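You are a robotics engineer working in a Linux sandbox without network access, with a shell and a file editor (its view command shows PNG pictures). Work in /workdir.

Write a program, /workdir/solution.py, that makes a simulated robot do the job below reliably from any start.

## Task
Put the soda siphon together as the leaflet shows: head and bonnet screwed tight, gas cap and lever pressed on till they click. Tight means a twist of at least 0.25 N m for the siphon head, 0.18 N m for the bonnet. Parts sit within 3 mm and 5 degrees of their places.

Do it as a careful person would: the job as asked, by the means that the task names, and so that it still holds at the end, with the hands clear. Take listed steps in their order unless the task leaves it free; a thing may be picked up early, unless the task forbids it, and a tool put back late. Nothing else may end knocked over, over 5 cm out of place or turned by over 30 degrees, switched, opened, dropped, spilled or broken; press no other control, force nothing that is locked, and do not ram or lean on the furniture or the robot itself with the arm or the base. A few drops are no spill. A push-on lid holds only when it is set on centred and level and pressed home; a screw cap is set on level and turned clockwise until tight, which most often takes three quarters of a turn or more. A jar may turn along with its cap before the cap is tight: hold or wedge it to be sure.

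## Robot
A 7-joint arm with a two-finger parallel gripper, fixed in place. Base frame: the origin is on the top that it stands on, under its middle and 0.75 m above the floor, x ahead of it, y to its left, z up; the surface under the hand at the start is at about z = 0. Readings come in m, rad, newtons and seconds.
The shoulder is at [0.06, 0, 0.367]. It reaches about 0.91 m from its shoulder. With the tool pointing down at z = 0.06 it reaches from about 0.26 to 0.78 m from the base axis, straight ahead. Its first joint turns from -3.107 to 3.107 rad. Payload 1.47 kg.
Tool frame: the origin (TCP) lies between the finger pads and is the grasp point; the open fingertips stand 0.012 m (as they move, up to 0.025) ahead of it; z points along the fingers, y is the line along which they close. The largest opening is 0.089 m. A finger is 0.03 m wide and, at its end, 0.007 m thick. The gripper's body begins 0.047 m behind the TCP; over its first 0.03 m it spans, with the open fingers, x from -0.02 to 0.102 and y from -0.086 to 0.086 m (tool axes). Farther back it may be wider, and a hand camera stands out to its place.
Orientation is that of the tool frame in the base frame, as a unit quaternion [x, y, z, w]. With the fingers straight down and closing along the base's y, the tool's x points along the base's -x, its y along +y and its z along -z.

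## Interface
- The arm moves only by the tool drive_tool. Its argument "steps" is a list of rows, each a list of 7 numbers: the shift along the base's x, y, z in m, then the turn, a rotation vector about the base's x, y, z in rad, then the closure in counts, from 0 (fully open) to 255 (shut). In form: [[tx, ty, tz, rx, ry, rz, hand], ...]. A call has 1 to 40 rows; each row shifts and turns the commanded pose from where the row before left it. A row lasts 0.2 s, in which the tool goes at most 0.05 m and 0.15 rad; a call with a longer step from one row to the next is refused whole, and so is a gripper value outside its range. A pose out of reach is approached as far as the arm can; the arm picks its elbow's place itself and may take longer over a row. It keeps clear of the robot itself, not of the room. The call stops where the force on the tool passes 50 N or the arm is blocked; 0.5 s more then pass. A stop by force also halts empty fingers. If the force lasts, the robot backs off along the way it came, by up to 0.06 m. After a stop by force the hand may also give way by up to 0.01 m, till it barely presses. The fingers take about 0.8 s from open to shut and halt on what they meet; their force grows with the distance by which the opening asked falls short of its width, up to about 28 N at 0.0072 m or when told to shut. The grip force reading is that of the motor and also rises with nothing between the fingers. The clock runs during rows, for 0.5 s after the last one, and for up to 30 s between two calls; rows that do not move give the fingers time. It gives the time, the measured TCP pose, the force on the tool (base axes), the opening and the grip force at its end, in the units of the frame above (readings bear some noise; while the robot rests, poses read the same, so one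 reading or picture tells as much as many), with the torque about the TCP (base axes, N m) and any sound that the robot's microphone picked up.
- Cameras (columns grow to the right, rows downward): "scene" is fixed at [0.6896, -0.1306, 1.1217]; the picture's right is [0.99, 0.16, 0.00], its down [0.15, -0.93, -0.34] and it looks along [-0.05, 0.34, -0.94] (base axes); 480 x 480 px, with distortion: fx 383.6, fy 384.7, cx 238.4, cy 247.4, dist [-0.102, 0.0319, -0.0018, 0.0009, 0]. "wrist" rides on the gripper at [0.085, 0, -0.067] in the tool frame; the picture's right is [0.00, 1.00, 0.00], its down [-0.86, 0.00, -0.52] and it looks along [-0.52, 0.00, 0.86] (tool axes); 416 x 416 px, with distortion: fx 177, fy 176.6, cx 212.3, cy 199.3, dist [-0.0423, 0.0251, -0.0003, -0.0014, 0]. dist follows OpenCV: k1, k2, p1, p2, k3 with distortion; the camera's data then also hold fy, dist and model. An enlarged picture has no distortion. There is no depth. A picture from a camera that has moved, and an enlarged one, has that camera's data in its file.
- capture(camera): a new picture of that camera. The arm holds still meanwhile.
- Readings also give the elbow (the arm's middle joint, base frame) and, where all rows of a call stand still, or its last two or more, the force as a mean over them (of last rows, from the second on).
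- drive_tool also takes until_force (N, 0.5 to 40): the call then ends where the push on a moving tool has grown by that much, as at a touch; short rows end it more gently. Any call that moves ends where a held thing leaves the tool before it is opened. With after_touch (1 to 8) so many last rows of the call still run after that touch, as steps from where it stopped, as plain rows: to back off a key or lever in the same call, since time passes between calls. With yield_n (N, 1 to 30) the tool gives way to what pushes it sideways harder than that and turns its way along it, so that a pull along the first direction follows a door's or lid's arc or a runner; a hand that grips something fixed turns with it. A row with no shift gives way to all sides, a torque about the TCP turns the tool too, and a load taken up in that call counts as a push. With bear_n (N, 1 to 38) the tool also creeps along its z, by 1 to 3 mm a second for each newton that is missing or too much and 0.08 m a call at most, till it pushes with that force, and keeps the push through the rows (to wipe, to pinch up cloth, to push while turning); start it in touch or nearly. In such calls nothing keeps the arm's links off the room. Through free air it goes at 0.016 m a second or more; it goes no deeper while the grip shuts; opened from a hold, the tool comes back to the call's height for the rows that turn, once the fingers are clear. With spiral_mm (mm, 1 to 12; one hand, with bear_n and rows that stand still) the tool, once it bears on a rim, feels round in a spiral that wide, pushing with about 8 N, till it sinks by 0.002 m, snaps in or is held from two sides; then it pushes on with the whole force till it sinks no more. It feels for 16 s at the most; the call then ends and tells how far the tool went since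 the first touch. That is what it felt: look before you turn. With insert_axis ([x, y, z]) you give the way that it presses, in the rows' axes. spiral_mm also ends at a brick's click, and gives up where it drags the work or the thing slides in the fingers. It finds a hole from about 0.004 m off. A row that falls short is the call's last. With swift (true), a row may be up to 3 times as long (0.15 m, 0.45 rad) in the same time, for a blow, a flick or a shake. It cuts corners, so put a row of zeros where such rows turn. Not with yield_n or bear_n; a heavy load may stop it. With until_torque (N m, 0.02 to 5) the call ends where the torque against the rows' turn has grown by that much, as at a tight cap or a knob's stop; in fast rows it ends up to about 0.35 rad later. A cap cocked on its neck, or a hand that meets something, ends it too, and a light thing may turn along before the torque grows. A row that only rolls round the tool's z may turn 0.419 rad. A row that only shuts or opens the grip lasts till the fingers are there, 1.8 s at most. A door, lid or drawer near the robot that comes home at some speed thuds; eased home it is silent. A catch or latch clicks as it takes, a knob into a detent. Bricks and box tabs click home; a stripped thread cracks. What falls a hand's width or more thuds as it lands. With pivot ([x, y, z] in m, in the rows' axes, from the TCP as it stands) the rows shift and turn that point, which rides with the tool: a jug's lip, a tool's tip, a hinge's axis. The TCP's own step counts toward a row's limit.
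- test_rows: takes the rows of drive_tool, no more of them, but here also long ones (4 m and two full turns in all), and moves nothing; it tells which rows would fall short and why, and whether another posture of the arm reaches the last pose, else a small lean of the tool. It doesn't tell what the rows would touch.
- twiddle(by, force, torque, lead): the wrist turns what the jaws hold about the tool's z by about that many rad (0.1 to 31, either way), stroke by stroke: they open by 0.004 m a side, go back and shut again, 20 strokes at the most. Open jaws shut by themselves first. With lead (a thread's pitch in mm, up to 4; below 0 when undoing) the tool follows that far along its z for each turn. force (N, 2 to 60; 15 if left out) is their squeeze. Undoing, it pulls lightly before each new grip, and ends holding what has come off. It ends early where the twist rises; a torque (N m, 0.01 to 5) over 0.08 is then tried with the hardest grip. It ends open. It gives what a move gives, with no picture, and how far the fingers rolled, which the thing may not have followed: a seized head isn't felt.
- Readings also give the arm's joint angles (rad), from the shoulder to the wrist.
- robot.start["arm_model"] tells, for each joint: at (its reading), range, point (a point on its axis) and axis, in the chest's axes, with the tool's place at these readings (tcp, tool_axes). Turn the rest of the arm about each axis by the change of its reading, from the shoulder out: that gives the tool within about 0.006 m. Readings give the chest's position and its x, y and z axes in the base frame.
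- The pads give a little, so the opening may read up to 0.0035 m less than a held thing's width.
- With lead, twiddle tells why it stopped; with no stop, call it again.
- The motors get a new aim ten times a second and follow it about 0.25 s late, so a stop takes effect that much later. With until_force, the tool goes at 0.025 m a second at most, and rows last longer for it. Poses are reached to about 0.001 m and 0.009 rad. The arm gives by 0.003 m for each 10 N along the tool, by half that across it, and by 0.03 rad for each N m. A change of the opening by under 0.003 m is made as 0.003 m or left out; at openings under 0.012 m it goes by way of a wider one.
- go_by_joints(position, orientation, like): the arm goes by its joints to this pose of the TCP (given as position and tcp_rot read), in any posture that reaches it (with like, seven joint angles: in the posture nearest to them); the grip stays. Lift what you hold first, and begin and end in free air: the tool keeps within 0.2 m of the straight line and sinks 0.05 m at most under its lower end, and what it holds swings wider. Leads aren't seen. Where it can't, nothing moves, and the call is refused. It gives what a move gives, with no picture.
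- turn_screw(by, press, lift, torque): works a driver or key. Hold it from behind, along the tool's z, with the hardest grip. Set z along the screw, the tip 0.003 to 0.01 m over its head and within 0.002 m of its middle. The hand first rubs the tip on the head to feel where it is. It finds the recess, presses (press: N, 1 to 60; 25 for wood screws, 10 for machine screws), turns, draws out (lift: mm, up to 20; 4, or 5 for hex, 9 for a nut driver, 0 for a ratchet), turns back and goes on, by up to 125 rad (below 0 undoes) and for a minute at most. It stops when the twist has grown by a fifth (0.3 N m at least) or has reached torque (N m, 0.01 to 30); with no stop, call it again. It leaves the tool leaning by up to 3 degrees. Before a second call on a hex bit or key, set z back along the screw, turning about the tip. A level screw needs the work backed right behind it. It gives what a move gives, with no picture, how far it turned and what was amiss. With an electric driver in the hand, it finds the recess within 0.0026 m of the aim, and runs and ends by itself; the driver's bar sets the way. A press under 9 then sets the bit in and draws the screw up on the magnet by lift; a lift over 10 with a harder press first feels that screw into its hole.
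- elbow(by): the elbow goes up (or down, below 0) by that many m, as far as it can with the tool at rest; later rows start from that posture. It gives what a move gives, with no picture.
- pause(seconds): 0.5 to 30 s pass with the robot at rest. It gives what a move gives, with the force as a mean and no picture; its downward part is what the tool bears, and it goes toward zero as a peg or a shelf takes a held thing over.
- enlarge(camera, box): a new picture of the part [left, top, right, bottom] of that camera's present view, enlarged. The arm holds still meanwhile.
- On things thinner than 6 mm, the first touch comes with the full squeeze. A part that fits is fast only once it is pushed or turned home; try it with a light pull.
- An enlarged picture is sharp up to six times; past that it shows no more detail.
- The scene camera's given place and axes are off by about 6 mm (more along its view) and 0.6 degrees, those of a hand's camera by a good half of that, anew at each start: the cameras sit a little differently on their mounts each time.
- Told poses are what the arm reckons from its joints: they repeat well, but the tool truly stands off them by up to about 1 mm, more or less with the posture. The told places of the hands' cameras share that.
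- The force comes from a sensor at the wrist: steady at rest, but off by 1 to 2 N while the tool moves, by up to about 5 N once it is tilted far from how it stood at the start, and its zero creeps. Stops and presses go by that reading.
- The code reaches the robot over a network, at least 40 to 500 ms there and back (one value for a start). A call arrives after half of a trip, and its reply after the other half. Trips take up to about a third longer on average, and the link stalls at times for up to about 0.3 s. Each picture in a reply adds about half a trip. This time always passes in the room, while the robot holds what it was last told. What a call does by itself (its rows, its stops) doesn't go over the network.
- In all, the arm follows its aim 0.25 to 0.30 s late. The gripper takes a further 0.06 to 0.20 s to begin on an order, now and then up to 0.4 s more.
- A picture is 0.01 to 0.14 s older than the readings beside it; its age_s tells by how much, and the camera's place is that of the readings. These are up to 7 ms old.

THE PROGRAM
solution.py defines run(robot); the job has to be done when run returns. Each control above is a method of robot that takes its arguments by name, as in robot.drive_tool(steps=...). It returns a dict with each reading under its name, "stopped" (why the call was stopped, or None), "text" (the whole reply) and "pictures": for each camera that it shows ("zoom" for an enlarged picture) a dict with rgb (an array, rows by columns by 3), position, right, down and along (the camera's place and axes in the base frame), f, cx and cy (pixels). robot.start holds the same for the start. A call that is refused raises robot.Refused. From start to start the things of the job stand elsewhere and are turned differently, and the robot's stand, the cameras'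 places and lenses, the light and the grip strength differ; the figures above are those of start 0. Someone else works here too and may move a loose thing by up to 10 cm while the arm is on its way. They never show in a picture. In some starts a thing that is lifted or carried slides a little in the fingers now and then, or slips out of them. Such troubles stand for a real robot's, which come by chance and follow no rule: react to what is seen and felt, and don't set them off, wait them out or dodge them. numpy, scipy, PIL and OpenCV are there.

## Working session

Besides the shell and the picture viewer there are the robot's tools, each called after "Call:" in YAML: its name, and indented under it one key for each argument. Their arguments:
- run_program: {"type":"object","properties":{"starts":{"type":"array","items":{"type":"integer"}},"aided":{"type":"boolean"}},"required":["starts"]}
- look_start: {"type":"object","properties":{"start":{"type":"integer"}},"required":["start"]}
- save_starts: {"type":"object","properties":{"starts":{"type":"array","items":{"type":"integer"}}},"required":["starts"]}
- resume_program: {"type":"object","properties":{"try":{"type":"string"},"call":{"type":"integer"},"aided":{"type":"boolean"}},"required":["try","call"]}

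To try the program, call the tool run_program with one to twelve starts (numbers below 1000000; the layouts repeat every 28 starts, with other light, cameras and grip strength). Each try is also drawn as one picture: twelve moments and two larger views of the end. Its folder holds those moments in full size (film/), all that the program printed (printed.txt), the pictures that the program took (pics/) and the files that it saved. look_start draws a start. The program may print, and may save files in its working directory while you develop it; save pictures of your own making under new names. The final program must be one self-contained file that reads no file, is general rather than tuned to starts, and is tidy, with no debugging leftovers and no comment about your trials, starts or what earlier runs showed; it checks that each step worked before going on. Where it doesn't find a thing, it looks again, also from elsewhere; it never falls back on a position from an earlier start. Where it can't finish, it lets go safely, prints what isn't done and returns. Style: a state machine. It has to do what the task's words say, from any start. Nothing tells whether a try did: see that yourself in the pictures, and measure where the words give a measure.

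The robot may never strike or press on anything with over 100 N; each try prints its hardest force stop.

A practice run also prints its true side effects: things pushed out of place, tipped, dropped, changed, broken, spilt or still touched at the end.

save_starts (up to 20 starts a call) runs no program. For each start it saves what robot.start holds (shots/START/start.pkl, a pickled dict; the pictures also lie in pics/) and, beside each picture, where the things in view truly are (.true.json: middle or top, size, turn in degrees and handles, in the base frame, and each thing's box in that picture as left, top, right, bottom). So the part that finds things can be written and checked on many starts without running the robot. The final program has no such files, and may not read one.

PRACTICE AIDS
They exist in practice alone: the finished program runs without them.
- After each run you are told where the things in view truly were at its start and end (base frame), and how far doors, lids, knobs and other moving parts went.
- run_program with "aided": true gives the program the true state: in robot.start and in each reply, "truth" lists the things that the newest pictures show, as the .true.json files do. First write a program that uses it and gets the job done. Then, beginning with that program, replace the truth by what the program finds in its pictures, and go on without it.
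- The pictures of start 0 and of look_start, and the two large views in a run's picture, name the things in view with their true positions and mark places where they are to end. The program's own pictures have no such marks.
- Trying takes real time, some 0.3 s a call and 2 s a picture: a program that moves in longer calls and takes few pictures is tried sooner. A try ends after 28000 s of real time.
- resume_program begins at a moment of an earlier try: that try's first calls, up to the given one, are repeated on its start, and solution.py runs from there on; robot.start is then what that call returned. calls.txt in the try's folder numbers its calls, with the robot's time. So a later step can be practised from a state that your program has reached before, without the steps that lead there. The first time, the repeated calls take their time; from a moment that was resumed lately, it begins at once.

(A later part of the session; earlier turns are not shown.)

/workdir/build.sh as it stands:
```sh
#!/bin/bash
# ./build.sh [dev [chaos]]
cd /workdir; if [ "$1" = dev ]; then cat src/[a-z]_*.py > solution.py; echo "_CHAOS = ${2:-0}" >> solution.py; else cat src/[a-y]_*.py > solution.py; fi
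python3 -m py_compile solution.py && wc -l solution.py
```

```bash
cd /workdir && cat src/a_base.py src/f_job.py
```

```text
"""Puts the soda siphon together as its leaflet shows.

The hand camera finds every part by its colour and outline. A part that lies, or stands where
the hand cannot come straight down on it, is first stood on a free spot of the table. Each part
is then set in its place by touch, screwed or pressed home, and checked by sight.
Lengths are in metres, except in the shape tables, which are in millimetres.
"""
from dataclasses import dataclass
from enum import Enum, auto
from functools import cached_property, lru_cache, partial
from itertools import islice, product
from operator import itemgetter

import cv2
import numpy as np
from scipy.ndimage import maximum_filter
from scipy.optimize import least_squares
from scipy.spatial.transform import Rotation

MM = 0.001
X, Y, UP = np.eye(3)
first = itemgetter(0)


class Setback(Exception):
    """A step did not work out; the state machine recovers and goes on with `then`, if given."""

    def __init__(self, reason, then=None):
        super().__init__(reason)
        self.then = then


# ----------------------------------------------------------------------------- poses

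def frame(rotation=np.eye(3), position=(0, 0, 0)):
    pose = np.eye(4)
    pose[:3, :3], pose[:3, 3] = rotation, position
    return pose


def shift(vector):
    return frame(position=vector)


def turn(rotation_vector):
    return frame(Rotation.from_rotvec(rotation_vector).as_matrix())


def inverse(pose):
    return frame(pose[:3, :3].T, -pose[:3, :3].T @ pose[:3, 3])


def placed(pose, points):
    return points @ pose[:3, :3].T + pose[:3, 3]


def raised(pose, height):
    return shift(UP * height) @ pose


def at_height(pose, height):
    return raised(pose, height - pose[2, 3])


def about(centre, motion):
    return shift(centre) @ motion @ shift(-centre)


def turn_between(start, end):
    return Rotation.from_matrix(end[:3, :3] @ start[:3, :3].T).as_rotvec()


def wrapped(angle):
    return (angle + np.pi) % (2 * np.pi) - np.pi


def heading(vector):
    return np.arctan2(vector[1], vector[0])


def level(angle):
    return np.array([np.cos(angle), np.sin(angle), 0.0])


def lean(pose):
    """Angle between the pose's z axis and the vertical."""
    return np.arccos(np.clip(pose[2, 2], -1, 1))


def flat_distance(a, b):
    return np.hypot(a[0] - b[0], a[1] - b[1])


def looking(position, direction, tilt=0.0):
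    """Tool pointing down, its camera looking along the heading `direction`."""
    return shift(position) @ turn(UP * direction) @ turn(Y * (np.pi - tilt))


# ----------------------------------------------------------------------------- shapes
# A shape is a list of convex pieces; a piece is a pair of end faces with matching corners.

def rod(start, end, radius, end_radius=None, sides=32):
    start, end = np.array(start, float), np.array(end, float)
    axis = (end - start) / np.linalg.norm(end - start)
    angles = np.arange(sides)[:, None] * 2 * np.pi / sides
    circle = np.cos(angles) * np.cross(Y, axis) + np.sin(angles) * Y
    return np.array([start + radius * circle, end + (end_radius or radius) * circle]) * MM


def drum(low, high, radius, top_radius=None, x=0, y=0, sides=32):
    return rod((x, y, low), (x, y, high), radius, top_radius, sides)


def box(xs, ys, zs):
    corners = [(xs[0], ys[0]), (xs[1], ys[0]), (xs[1], ys[1]), (xs[0], ys[1])]
    return np.array([[(x, y, z) for x, y in corners] for z in zs]) * MM


def skin(piece, spacing):
    """Points spread over the surface of a piece."""
    def spread(a, b):
        return np.linspace(a, b, int(np.linalg.norm(b - a, axis=-1).max() / spacing) + 2)

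    rims = np.concatenate(spread(piece, np.roll(piece, 1, axis=1))[:-1], axis=1)
    faces = spread(rims, rims.mean(axis=1, keepdims=True))
    points = np.concatenate([spread(*rims).reshape(-1, 3), faces.reshape(-1, 3)])
    return points[np.unique(np.round(points / spacing * 1.5), axis=0, return_index=True)[1]]


@dataclass
class Hold:
    """Section of a part that the fingers can take: round, or flat if `facings` are given."""
    low: float
    high: float
    radius: float
    x: float = 0.0
    facings: tuple = ()     # turns about the axis from a grip that shuts along the part's y


@dataclass(eq=False)
class Thing:
    """Shape with its z along the axis and its origin in the middle of the underside."""
    name: str
    colours: tuple
    pieces: list
    rings: tuple = ()       # circular edges that show from above: height and radius
    mouth: float = 0.0      # radius of the opening in its underside
    rests: tuple = (-UP,)   # directions that can point down when it lies still
    holds: tuple = ()
    grip: float = 0.0       # height of the fingertips in a straight grip from above
    squeeze: float = 8.0    # by how much less than its width the fingers are asked to open
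    round: bool = True
    ends: float = 0.0       # radius of its end faces, if it can be taken by those

    def __post_init__(self):
        self.corners = np.concatenate([piece.reshape(-1, 3) for piece in self.pieces])
        low, high = self.corners.min(axis=0), self.corners.max(axis=0)
        self.middle = (low + high) / 2
        self.size = np.linalg.norm(self.corners - self.middle, axis=1).max()
        self.girth = max((hold.radius for hold in self.holds if not hold.facings), default=0)
        self.turn_step = np.clip(self.girth * MM / self.size, np.pi / 36, np.pi / 12)

    @cached_property
    def surface(self):
        return np.concatenate([skin(piece, 4 * MM) for piece in self.pieces])

    def slants(self):
        """Directions all round, any of which may point down when it leans on something."""
        step = 1.5 * self.turn_step
        return [level(around) * np.sin(tilt) - UP * np.cos(tilt)
                for tilt in np.arange(step, np.pi - 0.01, step)
                for around in ([0] if self.round else np.arange(0, 2 * np.pi, step / np.sin(tilt)))]

    def resting(self, down, yaw, spot):
        """Pose in which it rests, `down` pointing down, with its middle over `spot`."""
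        down = np.array(down) / np.linalg.norm(down)
        axis = np.cross(down, -UP) if abs(down[2]) < 1 else X
        pose = turn(UP * yaw) @ turn(axis / np.linalg.norm(axis) * np.arccos(-down[2]))
        middle = placed(pose, self.middle)
        return shift(spot - np.array([*middle[:2], self.foot(pose)])) @ pose

    def foot(self, pose):
        return placed(pose, self.corners)[:, 2].min()


@lru_cache(maxsize=None)
def disc(radius):
    return Thing("opening", ("black",), [drum(0, 0.01, radius)])


RISER = Thing(
    "riser tube", ("grey",),
    [drum(0, 150, 4), drum(150, 153, 13), drum(153, 163.5, 6), drum(163.5, 166, 6, 4)],
    rings=((166, 2.8), (153, 13)), rests=((1, 0, -0.06),),
    holds=(Hold(153, 164, 6), Hold(95, 150, 4)), grip=155)
SEAL = Thing(
    "neck seal", ("grey", "black"), [drum(0, 8, 12.8)], rings=((8, 6.7),), rests=(-UP, X),
    holds=(Hold(0, 8, 13),), grip=1.8, squeeze=2.2, ends=13)
HEAD = Thing(
    "siphon head", ("red", "brass"),
    [drum(0, 29, 21.8), drum(29, 33, 21), drum(33, 36, 13.6), drum(36, 54, 10.8),
     box((15, 45), (-6.2, 6.2), (18.2, 24.8)), drum(24.8, 36.5, 4.6, x=38),
     rod((-15, 0, 26), (-47.3, 0, 28.8), 5), rod((-47.3, 0, 28.8), (-59.3, 0, 12.5), 5)],
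    rings=((54, 10.8),), mouth=16,
    rests=(-UP, (-0.19, 1, 0), (-0.19, -1, 0), UP, (0.32, 0.82, 0.47), (0.32, -0.82, 0.47)),
    holds=(Hold(0, 29, 21.8), Hold(36, 54, 10.8)), grip=12, round=False)
SPRING = Thing(
    "valve spring", ("grey",), [drum(0, 22, 5.9)], rings=((21.5, 4.2),), rests=(-UP, X),
    holds=(Hold(0, 22, 5.8),), grip=14, squeeze=2.6, ends=4)
PIN = Thing(
    "valve pin", ("brass",),
    [drum(0, 14, 2.9), drum(14, 22, 8), drum(22, 39, 3.5), drum(39, 42, 3.5, 1.8)],
    rings=((42, 1.8),), rests=(-UP, X), holds=(Hold(22, 39, 3.4), Hold(14, 22, 8)), grip=25,
    ends=1)
BONNET = Thing(
    "bonnet", ("grey", "black"), [drum(0, 27, 15.1)],
    rings=((27, 4.3), (27, 15.1)), mouth=11, rests=(-UP, X, UP),
    holds=(Hold(0, 27, 15.4),), grip=9, ends=15)
CAP = Thing(
    "gas cap", ("blue",), [drum(0, 14, 9), drum(14, 15, 9, 8)], mouth=6,
    rests=(-UP, X, UP), holds=(Hold(0, 15, 9),), grip=9, ends=9)
LEVER = Thing(
    "soda lever", ("blue",),
    [drum(0, 12.6, 19.4), box((-16.5, -7.7), (-8, 8), (12.6, 33)),
     box((-16.8, 12.3), (-4.9, 4.9), (27, 31)),
     placed(shift((0.0123, 0, 0.029)) @ turn(Y * -0.22), box((0, 43), (-6.4, 6.4), (-2, 2)))],
    mouth=16,
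    rests=(-UP, (-0.03, 0.88, 0.47), (-0.03, -0.88, 0.47), (-0.1, 0, 0.99), (-0.99, 0, 0.14)),
    holds=(Hold(16, 26, 8, -12, (0, 180)), Hold(0, 12.6, 19.4), Hold(30, 37, 6.4, 32, (0, 180)),
           Hold(30, 41, 35.6, 19, (90, 270))), grip=14.5, round=False)
PARTS = (RISER, SEAL, HEAD, SPRING, PIN, BONNET, CAP, LEVER)

BORE = disc(9.2)
HOLDER = Thing("holder", (), [drum(5, 26, 72, sides=6)])
POST = Thing("post", (), [drum(14, 168, 14, x=-55, y=15)])
BOTTLE = Thing(
    "bottle", ("brown", "red"),
    [box((-75, 75), (-75, 75), (0, 5)), *HOLDER.pieces, drum(26, 35, 49, sides=6),
     drum(35, 140, 40), drum(140, 152, 33), drum(152, 171, 15)])
BOARD = Thing(
    "peg board", ("brown",),
    [box((-85, 85), (-45, 45), (0, 14)), *POST.pieces, drum(14, 24, 3.5), drum(14, 31, 10, x=52)])
SIPHON = Thing("finished siphon", (), [drum(0, 245, 72)])
WALL = Thing("wall", (), [box((-1000, 0), (-3000, 3000), (0, 2000))])
STAND = Thing("robot's stand", (), [drum(0, 70, 112), drum(102, 450, 68, x=60)])
SHELF = box((-160, 138), (-131, 216), (70, 102))    # the stand's top, which overhangs the table


# ----------------------------------------------------------------------------- the job

class State(Enum):
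    FIND_BOTTLE = auto()
    MEASURE_BOTTLE = auto()
    SURVEY = auto()
    PREPARE = auto()
    LOCATE = auto()
    PLAN = auto()
    PICK = auto()
    SET_DOWN = auto()
    PLACE = auto()
    TAMP = auto()
    SCREW = auto()
    PRESS = auto()
    LET_GO = auto()
    CHECK = auto()
    RECOVER = auto()
    STOP = auto()


@dataclass
class Thread:
    push: float     # N with which the part is held on its thread
    twist: float    # N m at which the turning ends
    hop: float      # mm by which the open fingers rise over the part's arms to turn back


@dataclass
class Step:
    """One picture of the leaflet. Heights are those of the part's underside, in millimetres."""
    part: Thing
    base: Thing         # what it is centred on
    seat: float         # where it sits in the end
    rim: float          # where it can first meet something
    started: float      # below this it has found its way on
    deepest: float      # it is lowered no farther
    force: float        # N with which it is set on
    finish: State = State.LET_GO
    offset: float = 0   # from the axis, along the head's gas arm
    inside: bool = False
    thread: Thread = None


STEPS = (
    Step(RISER, BORE, 21, 171, 24.5, 16, 3, inside=True),
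    Step(SEAL, RISER, 174, 187, 178.5, 172, 2.5, State.TAMP),
    Step(HEAD, BORE, 154.8, 187, 167, 157, 3, State.SCREW, thread=Thread(5, 0.40, 44)),
    Step(SPRING, HEAD, 191, 209, 200, 197, 2.5, inside=True),
    Step(PIN, SPRING, 199, 213, 202.5, 196, 2.5, inside=True),
    Step(BONNET, HEAD, 199, 219, 206.5, 198, 7, State.SCREW, thread=Thread(9, 0.28, 1)),
    Step(CAP, HEAD, 181, 191.5, 185.5, 179, 6, State.PRESS, offset=38),
    Step(LEVER, HEAD, 216, 226, 220.5, 214, 9, State.PRESS),
)
NUDGES = [np.zeros(3)] + [level(side * 2 * np.pi / sides) * radius * MM
                          for radius, sides in ((1.3, 6), (2.6, 9)) for side in range(sides)]
TILES = [(left, 70, left + 160, 230) for left in (0, 128, 256)]
ANYWHERE = [(np.array([(-0.4, -1), (1.2, -1), (1.2, 1), (-0.4, 1)]), UNKNOWN_HEIGHT)]
HARDEST_PUSH = 45
TRIES = 10


class Job:
    """The state machine: each state is the method of its name and returns the next state."""

    def __init__(self, robot):
        self.arm, self.refused = Arm(robot), robot.Refused
        self.table, self.bore, self.neck_views = None, None, []
        self.todo = list(STEPS)
        self.early = None       # parts to fetch before the siphon stands in their way
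        self.installed = {}     # poses of the parts on the siphon
        self.doubted = []       # parts, and poses of theirs that have led to a setback
        self.move = None
        self.held = None        # pose of the part in the tool frame
        self.fast = False       # whether the part has been felt to be home
        self.setbacks, self.effort, self.resume = 0, 0, None

    def run(self):
        state = State.FIND_BOTTLE
        while state is not State.STOP:
            try:
                state = getattr(self, state.name.lower())()
            except (Setback, self.refused) as trouble:
                print(f"{self.part.name}, {state.name}: {trouble}")
                self.setbacks, self.resume = self.setbacks + 1, getattr(trouble, "then", None)
                state = State.RECOVER if self.setbacks < TRIES + 4 else State.STOP
        if self.todo:
            print("Not done:", ", ".join(step.part.name for step in self.todo))
        else:
            print("The siphon is put together.")

    # -- what is known

    @property
    def step(self):
        return self.todo[0]

    @property
    def part(self):
        return self.early[0] if self.early else self.step.part

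    @property
    def carried(self):
        return self.arm.pose @ self.held

    def space(self, without=None):
        return Space(self.table.prisms(without), self.table.wall) if self.table else Space(ANYWHERE)

    def seat(self):
        """The pose in which the step's part is to end."""
        step = self.step
        base = self.installed.get(step.base, shift(self.bore))
        return at_height(base @ shift(X * step.offset * MM), step.seat * MM)

    def install(self, part, pose):
        """Notes a part as standing straight on its seat, under its gripped section."""
        seat = next(step.seat for step in STEPS if step.part is part) * MM
        pose = shift(placed(pose, UP * part.grip * MM)) @ turn(UP * heading(pose[:3, 0]))
        self.installed[part] = self.table.parts[part] = at_height(pose, seat)

    def close_ups(self, point, radius, height, count=3):
        screens = self.space(without=self.part)
        return self.arm.look_round(point, height, count, self.space(), screens,
                                   lambda: [self.arm.close_up(point, radius)])

    def sweep(self, point):
        return self.arm.look_round(point, 0.42, 4, self.space(), Space([]),
                                   lambda: [self.arm.picture(tile) for tile in TILES])

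    # -- finding things

    def find_bottle(self):
        arm, overviews = self.arm, []
        side = np.copysign(0.5 + 0.25 * (self.setbacks % 3), arm.pose[1, 3])
        for azimuth in np.linspace(side, -side, 2 + self.setbacks):
            position = arm.chain.shoulder * (1, 1, 0) + 0.32 * level(azimuth) + 0.45 * UP
            arm.travel(looking(position, 0.6 * azimuth, 0.2), self.space())
< truncated lines 386-428 >
...isms_of(SIPHON.pieces, at_height(shift(self.bore), 0))
        self.early = [part for part in (SPRING, PIN, BONNET, CAP, LEVER) if part in table.parts
                      and not Planner(part, table, self.arm.chain, siphon).fetch(table.parts[part])]
        return State.LOCATE

    def locate(self):
        """Measures the part's pose from three sides."""
        part, table = self.part, self.table
        if part not in table.parts:
            return State.SURVEY
        guess = table.parts[part]
        spot, radius = showing(part, guess)
        views = self.close_ups(spot, radius + 0.012, 0.2 + spot[2] / 2)
        if racked(part, guess):
            score, pose = racked_riser(guess, views)
        else:
            spot, belief = table.below(spot), partial(trust, part, self.doubted, 1)
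            measure = partial(recognise, part, table.in_sight(spot, views), spot,
                              part.size / 3 + 0.01, belief)
            score, pose = measure()
            if score < 0.5:
                score, pose = max((score, pose), measure(leaning=True), key=first)
        if score < 0.3:
            raise Setback("it is not where it was seen", State.SURVEY)
        table.enter(part, pose)
        return State.PLAN

    # -- handling a part

    def plan(self):
        """Chooses a grip and where to take the part with it."""
        part, step = self.part, self.step
        if self.effort > 3 * TRIES:
            raise Setback("moving it about leads nowhere")
        if part is LEVER and BONNET in self.installed:
            self.install(PIN, self.installed.get(LEVER, self.seat()))   # the bonnet centres it
        pose, planner = self.table.parts[part], Planner(part, self.table, self.arm.chain)
        if self.early:
            self.move = planner.fetch(pose)
            if self.move is None:
                self.early.pop(0)
                return State.LOCATE
        elif part in self.installed:
            self.move = next(planner.moves(pose, [pose], True, 0), None)
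        else:
            seat = at_height(self.seat(), max(step.deepest, step.seat) * MM)
            yaws = [0] if part is LEVER else np.arange(12) * np.pi / 6
            goals = [seat @ turn(UP * yaw) for yaw in yaws]
            self.move = planner.plan(pose, goals, np.pi / 2 + 0.01 if step.inside else 0)
            if self.move is None and (aside := planner.fetch(pose)):
                self.move, self.effort = aside, self.effort + 5
        if self.move is None:
            raise Setback("there is no way to take it",
                          State.CHECK if part in self.installed else State.SURVEY)
        self.effort += 1
        return State.PICK

    def pick(self):
        arm, part, move, space = self.arm, self.part, self.move, self.space()
        pose = self.table.parts[part]
        arm.travel(space.hover(pose @ move.grip, opened_from(move.width).whole), space)
        if part in self.installed:
            self.take(pose)
            return State.SCREW if self.step.thread else State.PRESS
        self.last_look(pose)
        self.take(pose)
        return State.PLACE if move.final else State.SET_DOWN

    def last_look(self, pose):
        """Makes sure from above the part that it has not been moved meanwhile."""
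        arm, part = self.arm, self.part
        spot, radius = showing(part, pose)
        if arm.awkwardness(arm.pose, spot, self.space(without=part)) < 0.8:
            view = arm.close_up(spot, radius)
            seen, support = fit(part, pose, [view], (3 * MM, 3 * MM, 0.3 * MM, 0.005, 0.005, 0.1),
                                3 * MM, POST_HEIGHT if racked(part, pose) else -1)
            aside = np.cross(placed(seen - pose, part.middle), view.pose[:3, 2])
            if support < 0.3 or np.linalg.norm(aside) > 4.5 * MM:
                raise Setback("it has been moved")

    def take(self, pose, gap=GAP):
        """Comes straight down and grips the part, which is at this pose."""
        arm, width, tool = self.arm, self.move.width, pose @ self.move.grip
        arm.jaws(width + gap)
        arm.come_over(tool)
        arm.settle(at_height(tool, arm.pose[2, 3]))
        arm.go(tool, 0.005, until_force=5)
        arm.settle(tool)
        arm.tare()
        arm.jaws(max(width - self.part.squeeze * MM, 0))
        arm.news = ""
        if not self.holding() or arm.opening > width + 3 * MM:
            raise Setback(f"the fingers shut to {arm.opening / MM:.1f} mm")
        held = inverse(arm.pose) @ pose
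        self.held = shift(Y * (inverse(self.move.grip) - held)[1, 3]) @ held

    def holding(self):
        """Whether something keeps the fingers apart; the soft seal hardly does."""
        arm = self.arm
        return "left the tool" not in arm.news and (
            self.part is SEAL or arm.opening > (arm.asked + self.move.width) / 2 - 0.3 * MM)

    def carry(self, goal):
        """Brings the part over the goal and sees how it sits in the fingers by then."""
        arm, space = self.arm, self.space(without=self.part)
        load = placed(self.held, self.part.corners)
        arm.come_out(load)
        above = space.hover(arm.pose, arm.bulk(load))
        arm.go(at_height(arm.pose, above[2, 3]), 0.02)
        arm.cross(above)
        arm.travel(space.hover(goal @ inverse(self.held), arm.bulk(load)), space, load)
        if not self.holding():
            raise Setback("it has slipped out of the fingers")
        self.regard()

    def regard(self):
        """Corrects the part's pose in the hand; it can only slide and swing between the pads."""
        arm, part, guess = self.arm, self.part, self.carried
        view = arm.close_up(placed(guess, part.middle), 1.2 * part.size + 0.008)
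        across = arm.pose[:3, 1]
        along = level(heading(across) - np.pi / 2)
        doubt = (0.4 * MM, 0.2 * MM, 0.7 * MM, 0.002, 0.04 if part is RISER else 0.006,
                 0.002 if part.round or lean(guess) > 0.3 else 0.1)
        sightings = []
        for slide in (0, 3, 6, 9):
            pose, support = fit(part, raised(guess, -slide * MM), [view], doubt, 2 * MM,
                                axes=np.array([along, across, np.cross(along, across)]).T,
                                centre=placed(arm.pose, UP * 0.02))
            sightings.append((support - 0.3 * (slide > 0), pose))
        support, pose = max(sightings, key=first)
        if support > 0.4:
            self.held = inverse(arm.pose) @ pose

    def set_down(self):
        """Sets the part on a spot of the table, from where it can be taken anew."""
        arm, part, goal = self.arm, self.part, self.move.goal
        self.carry(goal)
        tool = goal @ inverse(self.held)
        arm.come_over(tool, placed(self.held, part.corners))
        if not arm.glide(raised(tool, 6 * MM), 0.005, until_force=4):
            arm.settle(raised(tool, 6 * MM))
            arm.glide(raised(tool, -6 * MM), 0.002, until_force=2.5)
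        if goal is not self.table.parts[part]:
            self.table.parts[part], self.early = goal, self.early[1:]
        self.release()
        return State.LOCATE

    def release(self):
        self.held = None
        self.arm.jaws(self.move.width + GAP)
        self.arm.withdraw(self.space())

    def place(self):
        """Lowers the part into its place; where it lands on a rim, feels for the way nearby."""
        arm, step, goal = self.arm, self.step, self.move.goal
        if step.thread:
            goal = goal @ turn(UP * (arm.chain.solve(goal @ self.move.grip)[6] + TWIST_LIMIT))
        self.carry(goal)
        gripped = placed(self.held, UP * step.part.grip * MM)
        for nudge in NUDGES:
            over, down = (at_height(shift(nudge) @ goal, height * MM) @ inverse(self.held)
                          for height in (step.rim + 4, step.deepest))
            arm.glide(over, 0.005, until_force=step.force + 2)
            if self.carried[2, 3] > (step.rim + 8) * MM:
                raise Setback("it meets something high above its place")
            arm.settle(over, gripped, 0.4 * MM)
            arm.tare()
            for push in (step.force, 1.6 * step.force):
                arm.glide(at_height(arm.pose, down[2, 3]), 0.002, until_force=push)
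                if not self.holding():
                    raise Setback("it has slipped out of the fingers")
                if self.carried[2, 3] < step.started * MM:
                    self.install(step.part, self.carried)
                    self.fast = step.finish is State.LET_GO
                    return step.finish
                if self.carried[2, 3] > (step.rim - 1.5) * MM:
                    break
        raise Setback("it does not go on")

    # -- bringing a part home

    def touch_top(self, opening):
        """Lets go of the part and sets the fingertips on it; tells how high it stands proud."""
        arm = self.arm
        top = self.step.seat * MM + self.part.corners[:, 2].max() + fingertip(opening)
        over = at_height(frame(arm.pose[:3, :3], self.seat()[:3, 3]), top + 0.015)
        self.held = None
        arm.jaws(self.move.width + GAP)
        arm.go(at_height(arm.pose, over[2, 3]), 0.01)
        arm.jaws(opening)
        arm.settle(over)
        arm.tare()
        arm.glide(at_height(arm.pose, top - 6 * MM), 0.002, until_force=5)
        return arm.pose[2, 3] - top

    def tamp(self):
        """Lets the seal spring back to round, then pushes it down."""
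        self.fast = abs(self.touch_top(0.017)) < 3 * MM
        return State.LET_GO

    def screw(self):
        """Turns clockwise, stroke by stroke, until a fresh push meets the twist at once."""
        arm, thread = self.arm, self.step.thread
        for _ in range(14):
            start, pivot = arm.joints[6], (self.carried - arm.pose)[:3, 3] * (1, 1, 0)
            stopped = arm.roll(max(TWIST_LIMIT - start, 0), 0.05, pivot=pivot.tolist(),
                               bear_n=thread.push, until_torque=thread.twist)
            if "torque" not in str(stopped):
                self.regrip()
            elif arm.joints[6] - start < 0.4:
                self.fast = True
                return State.LET_GO
        raise Setback("it does not get tight")

    def regrip(self):
        """Takes a new grip, turned back as far as the part's shape and the wrist allow."""
        arm, part, twist = self.arm, self.part, self.arm.joints[6]
        back = twist + TWIST_LIMIT if part.round else np.pi * (twist > 0.2)
        pose = at_height(self.seat(), self.carried[2, 3]) @ turn(
            UP * (heading(self.carried[:3, 0]) - heading(self.seat()[:3, 0]) + back))
        self.install(part, self.carried)
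        self.held = None
        arm.jaws(self.move.width + 2 * GAP)
        arm.go(raised(arm.pose, self.step.thread.hop * MM))
        arm.roll(-back, 0.4)
        self.take(pose, 2 * GAP)

    def press(self):
        """Pushes harder and harder, along a line that does not tip the bottle, until it clicks.

        The cap is pushed on its top. The lever is held by its post, which keeps it from
        turning, while the fingertips bear on its cup.
        """
        arm, slant = self.arm, self.seat()[:3, 0] * self.step.offset / 250
        if self.part is CAP:
            self.touch_top(0.003)
        elif abs(askew := turn_between(self.seat(), self.carried)[2]) > 0.03:
            arm.roll(askew, 0.03, until_torque=0.15)
        lowest = arm.pose[2, 3] - 6 * MM
        for _ in range(25):
            self.fast = self.fast or "snap" in arm.news or "click" in arm.news
            if self.fast or arm.force[2] > HARDEST_PUSH or arm.pose[2, 3] < lowest:
                break
            arm.bear(HARDEST_PUSH + 1, slant)
        for _ in range(12):
            if arm.force[2] > 2:
                arm.bear(0, slant)
        return State.LET_GO

    def let_go(self):
        if self.held is None:
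            self.arm.withdraw(self.space())
        else:
            self.install(self.part, self.carried)
            self.release()
        return State.CHECK

    def check(self):
        """Sees from three sides whether the part sits in its place."""
        step, part, installed = self.step, self.part, self.installed
        views = self.close_ups(placed(installed[part], UP * part.grip * MM),
                               0.075 if HEAD in installed else 0.035, 0.27)
        if HEAD in installed and part is not HEAD:
            self.install(HEAD, seated(HEAD, installed[HEAD], views)[0])
        pose, support = seated(part, installed[part], views, step.rim * MM if step.inside else -1,
                               any_way_round=not part.round)
        if support < 0.3 and (step.finish is State.LET_GO or not self.fast):
            del installed[part], self.table.parts[part]
            raise Setback("it is not in its place", State.SURVEY)
        self.install(part, pose)
        off = at_height(installed[part], pose[2, 3])[:3, 3] - self.seat()[:3, 3]
        askew = part is LEVER and abs(turn_between(self.seat(), pose)[2]) > np.radians(4)
        if not self.fast or askew or np.linalg.norm(off) > 2.7 * MM:
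            if step.finish not in (State.SCREW, State.PRESS):
                self.table.parts[part] = at_height(installed.pop(part), pose[2, 3])
                self.early = [part]
            raise Setback(f"it is not home; off by {np.round(off / MM, 1)} mm", State.PLAN)
        self.todo.pop(0)
        self.setbacks, self.effort, self.doubted = 0, 0, []
        return State.LOCATE if self.todo else State.STOP

    def recover(self):
        """Puts back what the hand holds, gets clear, and begins the step anew or gives up."""
        arm, part = self.arm, self.part
        loose = self.table is not None and part in self.table.parts and part not in self.installed
        if loose and self.held is not None and not self.holding():
            self.resume = State.SURVEY
            if self.move.final and flat_distance(self.carried[:3, 3], self.seat()[:3, 3]) < 0.01:
                self.install(part, self.carried)
                self.fast, self.resume = self.step.finish is State.LET_GO, State.CHECK
        elif loose and self.held is not None:
            if self.setbacks < TRIES + 2:
                if not self.move.final:
                    arm.chain.barred.append(self.move.goal @ self.move.grip)
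                self.move.goal = self.table.parts[part]
                self.doubted.append((part, self.move.goal))
                return State.SET_DOWN
            arm.glide(at_height(arm.pose, 0), 0.005, until_force=3)
        elif loose:
            self.doubted.append((part, self.table.parts[part]))
        if arm.asked < WIDEST:
            self.release()
        if self.setbacks >= TRIES:
            return State.STOP
        if self.resume:
            return self.resume
        if self.early is None:
            return State.FIND_BOTTLE
        return State.CHECK if part in self.installed else State.LOCATE


def run(robot):
    Job(robot).run()
```

```bash
cd /workdir && ./build.sh && grep -n "_CHAOS\|truth\|open(\|pickle" solution.py; awk 'length>100' solution.py | wc -l; md5sum solution.py; cp solution.py final_v9.py
```

```text
1864 solution.py
0
5a42c1a0a1daefc23b0e5e4102df3554  solution.py
```

Call:
run_program:
  starts: [62,63,64,65,66,67,68,69,70,71]
  aided: false

```text
start 62: the program ran to its end; ended at 1107 s after 681 calls; force stops 0; side effects: none; picture: runs/035_start62/film.png
truly, at the start (base frame, m): riser tube middle [0.329, 0.187, 0.101], turned -33.0 degrees; neck seal middle [0.713, 0.263, 0.004], turned 141.0 degrees; valve spring middle [0.53, 0.124, 0.011], turned 106.0 degrees; valve pin middle [0.254, 0.296, 0.021], turned 165.0 degrees; siphon head middle [0.591, 0.111, 0.02], turned 83.0 degrees; bonnet middle [0.828, 0.171, 0.014], turned -89.0 degrees; gas cap middle [0.723, 0.182, 0.008], turned 41.0 degrees; soda lever middle [0.71, 0.04, 0.02], turned -176.0 degrees; peg board middle [0.367, 0.145, 0.084], turned -33.0 degrees
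truly, at the end (base frame, m): valve pin middle [0.6, 0.245, 0.22], turned 103.0 degrees; siphon head middle [0.591, 0.245, 0.182], turned -90.0 degrees; bonnet middle [0.6, 0.244, 0.212], turned -5.0 degrees; gas cap middle [0.638, 0.244, 0.189], turned 43.0 degrees; soda lever middle [0.618, 0.244, 0.236], turned -91.0 degrees; siphon bottle middle [0.6, 0.244, 0.088], turned 0.0 degrees; peg board middle [0.366, 0.144, 0.084], turned -33.0 degrees; leaflet middle [0.838, 0.492, 0.133], turned -9.0 degrees
neck seal, PLACE: it does not go on
neck seal, PLACE: a move was cut short (stopped in row 3: the held thing left the tool; the commanded pose is now the measured one)
The siphon is put together.

start 63: the program ran to its end; ended at 864 s after 488 calls; force stops 0; side effects: none; picture: runs/035_start63/film.png
truly, at the start (base frame, m): riser tube middle [0.22, 0.201, 0.101], turned -20.0 degrees; neck seal middle [0.366, 0.411, 0.004], turned -147.0 degrees; valve spring middle [0.584, 0.313, 0.011], turned -2.0 degrees; valve pin middle [0.184, 0.284, 0.021], turned -109.0 degrees; siphon head middle [0.727, 0.245, 0.02], turned 12.0 degrees; bonnet middle [0.639, 0.126, 0.014], turned 1.0 degrees; gas cap middle [0.82, 0.266, 0.008], turned 159.0 degrees; soda lever middle [0.469, 0.027, 0.02], turned 62.0 degrees; peg board middle [0.266, 0.168, 0.084], turned -20.0 degrees; siphon bottle middle [0.5, 0.195, 0.088], turned 0.0 degrees
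truly, at the end (base frame, m): valve pin middle [0.5, 0.195, 0.22], turned -115.0 degrees; siphon head middle [0.509, 0.194, 0.182], turned 87.0 degrees; bonnet middle [0.5, 0.195, 0.212], turned -42.0 degrees; gas cap middle [0.462, 0.197, 0.189], turned 74.0 degrees; soda lever middle [0.482, 0.196, 0.236], turned 87.0 degrees; siphon bottle middle [0.5, 0.195, 0.088], turned 0.0 degrees; peg board middle [0.266, 0.168, 0.084], turned -20.0 degrees; leaflet middle [0.698, 0.53, 0.133], turned 3.0 degrees
The siphon is put together.

start 64: the program ran to its end; ended at 901 s after 475 calls; force stops 0; side effects: none; picture: runs/035_start64/film.png
truly, at the start (base frame, m): riser tube middle [0.274, 0.112, 0.101], turned 14.0 degrees; neck seal middle [0.524, -0.034, 0.004], turned 100.0 degrees; valve spring middle [0.455, 0.076, 0.011], turned 113.0 degrees; valve pin middle [0.363, 0.297, 0.021], turned 57.0 degrees; siphon head middle [0.742, 0.186, 0.02], turned -137.0 degrees; bonnet middle [0.55, 0.296, 0.014], turned 143.0 degrees; gas cap middle [0.534, 0.047, 0.008], turned -94.0 degrees; soda lever middle [0.66, 0.071, 0.02], turned -142.0 degrees; gas cartridge box middle [0.13, 0.545, 0.036], turned 6.0 degrees; siphon bottle middle [0.55, 0.195, 0.088], turned 0.0 degrees; peg board middle [0.331, 0.111, 0.084], turned 14.0 degrees
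truly, at the end (base frame, m): valve pin middle [0.55, 0.195, 0.22], turned 53.0 degrees; siphon head middle [0.559, 0.194, 0.182], turned 88.0 degrees; bonnet middle [0.55, 0.195, 0.212], turned -6.0 degrees; gas cap middle [0.512, 0.196, 0.189], turned 83.0 degrees; soda lever middle [0.532, 0.196, 0.236], turned 87.0 degrees; siphon bottle middle [0.55, 0.195, 0.088], turned 1.0 degrees; peg board middle [0.331, 0.111, 0.084], turned 15.0 degrees
The siphon is put together.

start 65: the program ran to its end; ended at 1133 s after 790 calls; force stops 0; side effects: none; picture: runs/035_start65/film.png
truly, at the start (base frame, m): riser tube middle [0.662, 0.257, 0.101], turned -121.0 degrees; neck seal middle [0.815, 0.226, 0.004], turned -40.0 degrees; valve spring middle [0.71, 0.129, 0.011], turned -78.0 degrees; valve pin middle [0.443, -0.048, 0.026], turned 15.0 degrees; siphon head middle [0.284, -0.186, 0.02], turned -169.0 degrees; bonnet middle [0.156, -0.083, 0.014], turned 57.0 degrees; gas cap middle [0.383, 0.137, 0.008], turned -57.0 degrees; soda lever middle [0.25, 0.025, 0.02], turned -92.0 degrees; siphon bottle middle [0.456, 0.039, 0.088], turned -135.0 degrees
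truly, at the end (base frame, m): valve pin middle [0.456, 0.039, 0.22], turned 143.0 degrees; siphon head middle [0.447, 0.042, 0.182], turned -108.0 degrees; gas cap middle [0.383, 0.137, 0.008], turned -57.0 degrees; soda lever middle [0.25, 0.025, 0.02], turned -92.0 degrees; siphon bottle middle [0.456, 0.039, 0.088], turned -136.0 degrees
valve spring, PICK: it has been moved
valve spring, LOCATE: it is not where it was seen
bonnet, SET_DOWN: a move was cut short (the held thing left the tool; the commanded pose is now the measured one)
bonnet, LOCATE: it is not where it was seen
bonnet, LOCATE: it is not where it was seen
bonnet, LOCATE: it is not where it was seen
bonnet, LOCATE: it is not where it was seen
bonnet, LOCATE: it is not where it was seen
bonnet, LOCATE: it is not where it was seen
bonnet, SURVEY: it is not to be seen
Not done: bonnet, gas cap, soda lever

start 66: the program ran to its end; ended at 1144 s after 528 calls; force stops 0; side effects: none; picture: runs/035_start66/film.png
truly, at the start (base frame, m): riser tube middle [0.157, 0.287, 0.101], turned -11.0 degrees; neck seal middle [0.403, 0.437, 0.004], turned 164.0 degrees; valve spring middle [0.171, 0.402, 0.011], turned -15.0 degrees; valve pin middle [0.436, 0.161, 0.021], turned 80.0 degrees; siphon head middle [0.595, 0.315, 0.02], turned 66.0 degrees; bonnet middle [0.684, 0.358, 0.014], turned 171.0 degrees; gas cap middle [0.553, 0.426, 0.008], turned 30.0 degrees; soda lever middle [0.552, 0.146, 0.02], turned -152.0 degrees; peg board middle [0.208, 0.262, 0.084], turned -11.0 degrees; siphon bottle middle [0.45, 0.295, 0.088], turned 0.0 degrees
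truly, at the end (base frame, m): valve pin middle [0.449, 0.295, 0.22], turned -29.0 degrees; siphon head middle [0.459, 0.297, 0.182], turned 101.0 degrees; bonnet middle [0.45, 0.295, 0.212], turned 13.0 degrees; gas cap middle [0.412, 0.287, 0.189], turned -136.0 degrees; soda lever middle [0.432, 0.291, 0.236], turned 102.0 degrees; siphon bottle middle [0.45, 0.295, 0.088], turned 0.0 degrees; peg board middle [0.208, 0.262, 0.084], turned -11.0 degrees
valve spring, PICK: it has been moved
valve spring, LOCATE: it is not where it was seen
The siphon is put together.

start 67: the program ran to its end; ended at 1430 s after 805 calls; force stops 0; side effects: none; picture: runs/035_start67/film.png
truly, at the start (base frame, m): riser tube middle [0.676, 0.332, 0.101], turned -170.0 degrees; neck seal middle [0.729, 0.429, 0.004], turned 33.0 degrees; valve spring middle [0.498, 0.281, 0.006], turned -137.0 degrees; valve pin middle [0.4, 0.167, 0.021], turned 2.0 degrees; siphon head middle [0.473, -0.002, 0.02], turned -46.0 degrees; bonnet middle [0.313, -0.028, 0.014], turned 164.0 degrees; gas cap middle [0.586, 0.068, 0.008], turned 29.0 degrees; soda lever middle [0.269, 0.108, 0.02], turned -180.0 degrees; siphon bottle middle [0.527, 0.18, 0.088], turned -135.0 degrees; leaflet middle [0.598, -0.202, 0.133], turned -139.0 degrees
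truly, at the end (base frame, m): valve pin middle [0.527, 0.18, 0.22], turned -43.0 degrees; siphon head middle [0.535, 0.179, 0.182], turned 80.0 degrees; bonnet middle [0.526, 0.18, 0.212], turned -49.0 degrees; gas cap middle [0.489, 0.187, 0.189], turned -162.0 degrees; soda lever middle [0.509, 0.184, 0.236], turned 79.0 degrees; siphon bottle middle [0.526, 0.18, 0.088], turned -135.0 degrees; peg board middle [0.619, 0.337, 0.084], turned -170.0 degrees; leaflet middle [0.598, -0.202, 0.133], turned -139.0 degrees
siphon head, PLACE: a move was cut short (the held thing left the tool; the commanded pose is now the measured one)
siphon head, PLACE: a move was cut short (the held thing left the tool; the commanded pose is now the measured one)
bonnet, PLACE: a move was cut short (the held thing left the tool; the commanded pose is now the measured one)
bonnet, PLACE: a move was cut short (the held thing left the tool; the commanded pose is now the measured one)
The siphon is put together.

start 68: the program ran to its end; ended at 1040 s after 577 calls; force stops 0; side effects: none; picture: runs/035_start68/film.png
truly, at the start (base frame, m): riser tube middle [0.753, -0.193, 0.101], turned -180.0 degrees; neck seal middle [0.355, -0.073, 0.004], turned 43.0 degrees; valve spring middle [0.606, -0.208, 0.011], turned -113.0 degrees; valve pin middle [0.482, 0.012, 0.021], turned -58.0 degrees; siphon head middle [0.396, 0.033, 0.02], turned -6.0 degrees; bonnet middle [0.303, -0.277, 0.014], turned -83.0 degrees; gas cap middle [0.15, -0.302, 0.008], turned -161.0 degrees; soda lever middle [0.349, -0.151, 0.02], turned -177.0 degrees; siphon bottle middle [0.5, -0.145, 0.088], turned 180.0 degrees; peg board middle [0.698, -0.178, 0.084], turned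 -180.0 degrees
truly, at the end (base frame, m): valve pin middle [0.499, -0.145, 0.22], turned 12.0 degrees; siphon head middle [0.506, -0.151, 0.182], turned 45.0 degrees; bonnet middle [0.5, -0.145, 0.212], turned -138.0 degrees; gas cap middle [0.473, -0.118, 0.189], turned 33.0 degrees; soda lever middle [0.487, -0.132, 0.236], turned 44.0 degrees; siphon bottle middle [0.5, -0.145, 0.088], turned 179.0 degrees; peg board middle [0.697, -0.178, 0.084], turned -180.0 degrees; leaflet middle [0.302, -0.454, 0.133], turned -177.0 degrees
neck seal, PLACE: a move was cut short (the held thing left the tool; the commanded pose is now the measured one)
siphon head, PLACE: a move was cut short (the held thing left the tool; the commanded pose is now the measured one)
The siphon is put together.

start 69: the program ran to its end; ended at 1067 s after 619 calls; force stops 0; side effects: none; picture: runs/035_start69/film.png
truly, at the start (base frame, m): riser tube middle [0.263, 0.192, 0.101], turned 11.0 degrees; neck seal middle [0.396, 0.074, 0.004], turned 53.0 degrees; valve spring middle [0.635, 0.16, 0.011], turned 169.0 degrees; valve pin middle [0.337, 0.3, 0.021], turned 44.0 degrees; siphon head middle [0.832, 0.235, 0.02], turned -14.0 degrees; bonnet middle [0.499, 0.057, 0.014], turned -7.0 degrees; gas cap middle [0.43, 0.299, 0.008], turned -104.0 degrees; soda lever middle [0.647, 0.059, 0.02], turned 133.0 degrees; siphon bottle middle [0.55, 0.195, 0.088], turned 0.0 degrees; peg board middle [0.32, 0.187, 0.084], turned 11.0 degrees; leaflet middle [0.708, 0.413, 0.133], turned 4.0 degrees
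truly, at the end (base frame, m): valve pin middle [0.55, 0.196, 0.22], turned 68.0 degrees; siphon head middle [0.559, 0.195, 0.182], turned 86.0 degrees; bonnet middle [0.549, 0.195, 0.212], turned -43.0 degrees; gas cap middle [0.512, 0.198, 0.189], turned 76.0 degrees; soda lever middle [0.532, 0.196, 0.236], turned 86.0 degrees; siphon bottle middle [0.549, 0.195, 0.088], turned 0.0 degrees; leaflet middle [0.708, 0.413, 0.133], turned 4.0 degrees; peg board middle [0.321, 0.187, 0.084], turned 11.0 degrees
riser tube, PLACE: a move was cut short (stopped in row 9: the held thing left the tool; the commanded pose is now the measured one)
neck seal, CHECK: it is not home; off by [-0.2  0.  -5.9] mm
neck seal, LOCATE: it is not where it was seen
siphon head, SET_DOWN: a move was cut short (stopped in row 5: the held thing left the tool; the commanded pose is now the measured one)
The siphon is put together.

start 70: the program ran to its end; ended at 1196 s after 654 calls; force stops 0; side effects: none; picture: runs/035_start70/film.png
truly, at the start (base frame, m): riser tube middle [0.715, -0.374, 0.101], turned -149.0 degrees; neck seal middle [0.405, -0.143, 0.004], turned -102.0 degrees; valve spring middle [0.483, -0.167, 0.011], turned -23.0 degrees; valve pin middle [0.591, -0.317, 0.008], turned -141.0 degrees; siphon head middle [0.312, -0.343, 0.02], turned 92.0 degrees; bonnet middle [0.228, -0.348, 0.014], turned -135.0 degrees; gas cap middle [0.115, -0.396, 0.008], turned -69.0 degrees; soda lever middle [0.253, -0.185, 0.02], turned 141.0 degrees; siphon bottle middle [0.45, -0.295, 0.088], turned 180.0 degrees; peg board middle [0.66, -0.389, 0.084], turned -149.0 degrees
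truly, at the end (base frame, m): valve pin middle [0.45, -0.295, 0.22], turned 113.0 degrees; siphon head middle [0.454, -0.303, 0.182], turned 28.0 degrees; bonnet middle [0.45, -0.295, 0.212], turned 165.0 degrees; gas cap middle [0.432, -0.261, 0.189], turned 45.0 degrees; soda lever middle [0.441, -0.279, 0.236], turned 29.0 degrees; siphon bottle middle [0.45, -0.295, 0.088], turned -179.0 degrees; peg board middle [0.66, -0.389, 0.084], turned -149.0 degrees; leaflet middle [0.207, -0.601, 0.133], turned 174.0 degrees
valve spring, PLACE: a move was cut short (the held thing left the tool; the commanded pose is now the measured one)
valve pin, PLACE: a move was cut short (stopped in row 1: the held thing left the tool; the commanded pose is now the measured one)
valve pin, PLACE: a move was cut short (stopped in row 5: the held thing left the tool; the commanded pose is now the measured one)
soda lever, PLACE: a move was cut short (stopped in row 3: the held thing left the tool; the commanded pose is now the measured one)
The siphon is put together.

start 71: the program ran to its end; ended at 1007 s after 523 calls; force stops 0; side effects: none; picture: runs/035_start71/film.png
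truly, at the start (base frame, m): riser tube middle [0.329, 0.081, 0.101], turned -59.0 degrees; neck seal middle [0.387, -0.133, 0.004], turned 2.0 degrees; valve spring middle [0.376, 0.043, 0.025], turned -33.0 degrees; valve pin middle [0.513, 0.068, 0.021], turned 11.0 degrees; siphon head middle [0.741, -0.236, 0.02], turned 23.0 degrees; bonnet middle [0.574, -0.455, 0.014], turned -98.0 degrees; gas cap middle [0.694, -0.355, 0.008], turned -56.0 degrees; soda lever middle [0.671, -0.156, 0.02], turned 106.0 degrees; siphon bottle middle [0.527, -0.109, 0.088], turned -45.0 degrees; peg board middle [0.344, 0.026, 0.084], turned -59.0 degrees
truly, at the end (base frame, m): valve pin middle [0.527, -0.109, 0.22], turned 176.0 degrees; siphon head middle [0.52, -0.104, 0.182], turned -129.0 degrees; bonnet middle [0.527, -0.109, 0.212], turned -146.0 degrees; gas cap middle [0.556, -0.133, 0.189], turned 153.0 degrees; soda lever middle [0.541, -0.12, 0.236], turned -128.0 degrees; siphon bottle middle [0.527, -0.109, 0.088], turned -44.0 degrees; peg board middle [0.344, 0.026, 0.084], turned -59.0 degrees; leaflet middle [0.906, -0.056, 0.133], turned -39.0 degrees
soda lever, PICK: it has been moved
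soda lever, LOCATE: it is not where it was seen
The siphon is put together.
```

```bash
cd /workdir && md5sum solution.py && ls runs/035_start65 runs/035_start65/film && cat runs/035_start65/printed.txt && grep -n "left the tool\|thud" runs/035_start65/calls.txt | head; head -5 runs/035_start65/calls.txt
```

```text
5a42c1a0a1daefc23b0e5e4102df3554  solution.py
runs/035_start65:
calls.txt
film
film.png
pics
printed.txt
solution.py

runs/035_start65/film:
00_0s.png
01_38s.png
02_88s.png
03_136s.png
04_192s.png
05_269s.png
06_337s.png
07_479s.png
08_662s.png
09_878s.png
10_979s.png
11_1133s.png
valve spring, PICK: it has been moved
valve spring, LOCATE: it is not where it was seen
bonnet, SET_DOWN: a move was cut short (the held thing left the tool; the commanded pose is now the measured one)
bonnet, LOCATE: it is not where it was seen
bonnet, LOCATE: it is not where it was seen
bonnet, LOCATE: it is not where it was seen
bonnet, LOCATE: it is not where it was seen
bonnet, LOCATE: it is not where it was seen
bonnet, LOCATE: it is not where it was seen
bonnet, SURVEY: it is not to be seen
Not done: bonnet, gas cap, soda lever
1 1.6 s go_by_joints
2 1.7 s enlarge
3 6.0 s go_by_joints
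4 10.0 s go_by_joints
5 10.1 s enlarge
```

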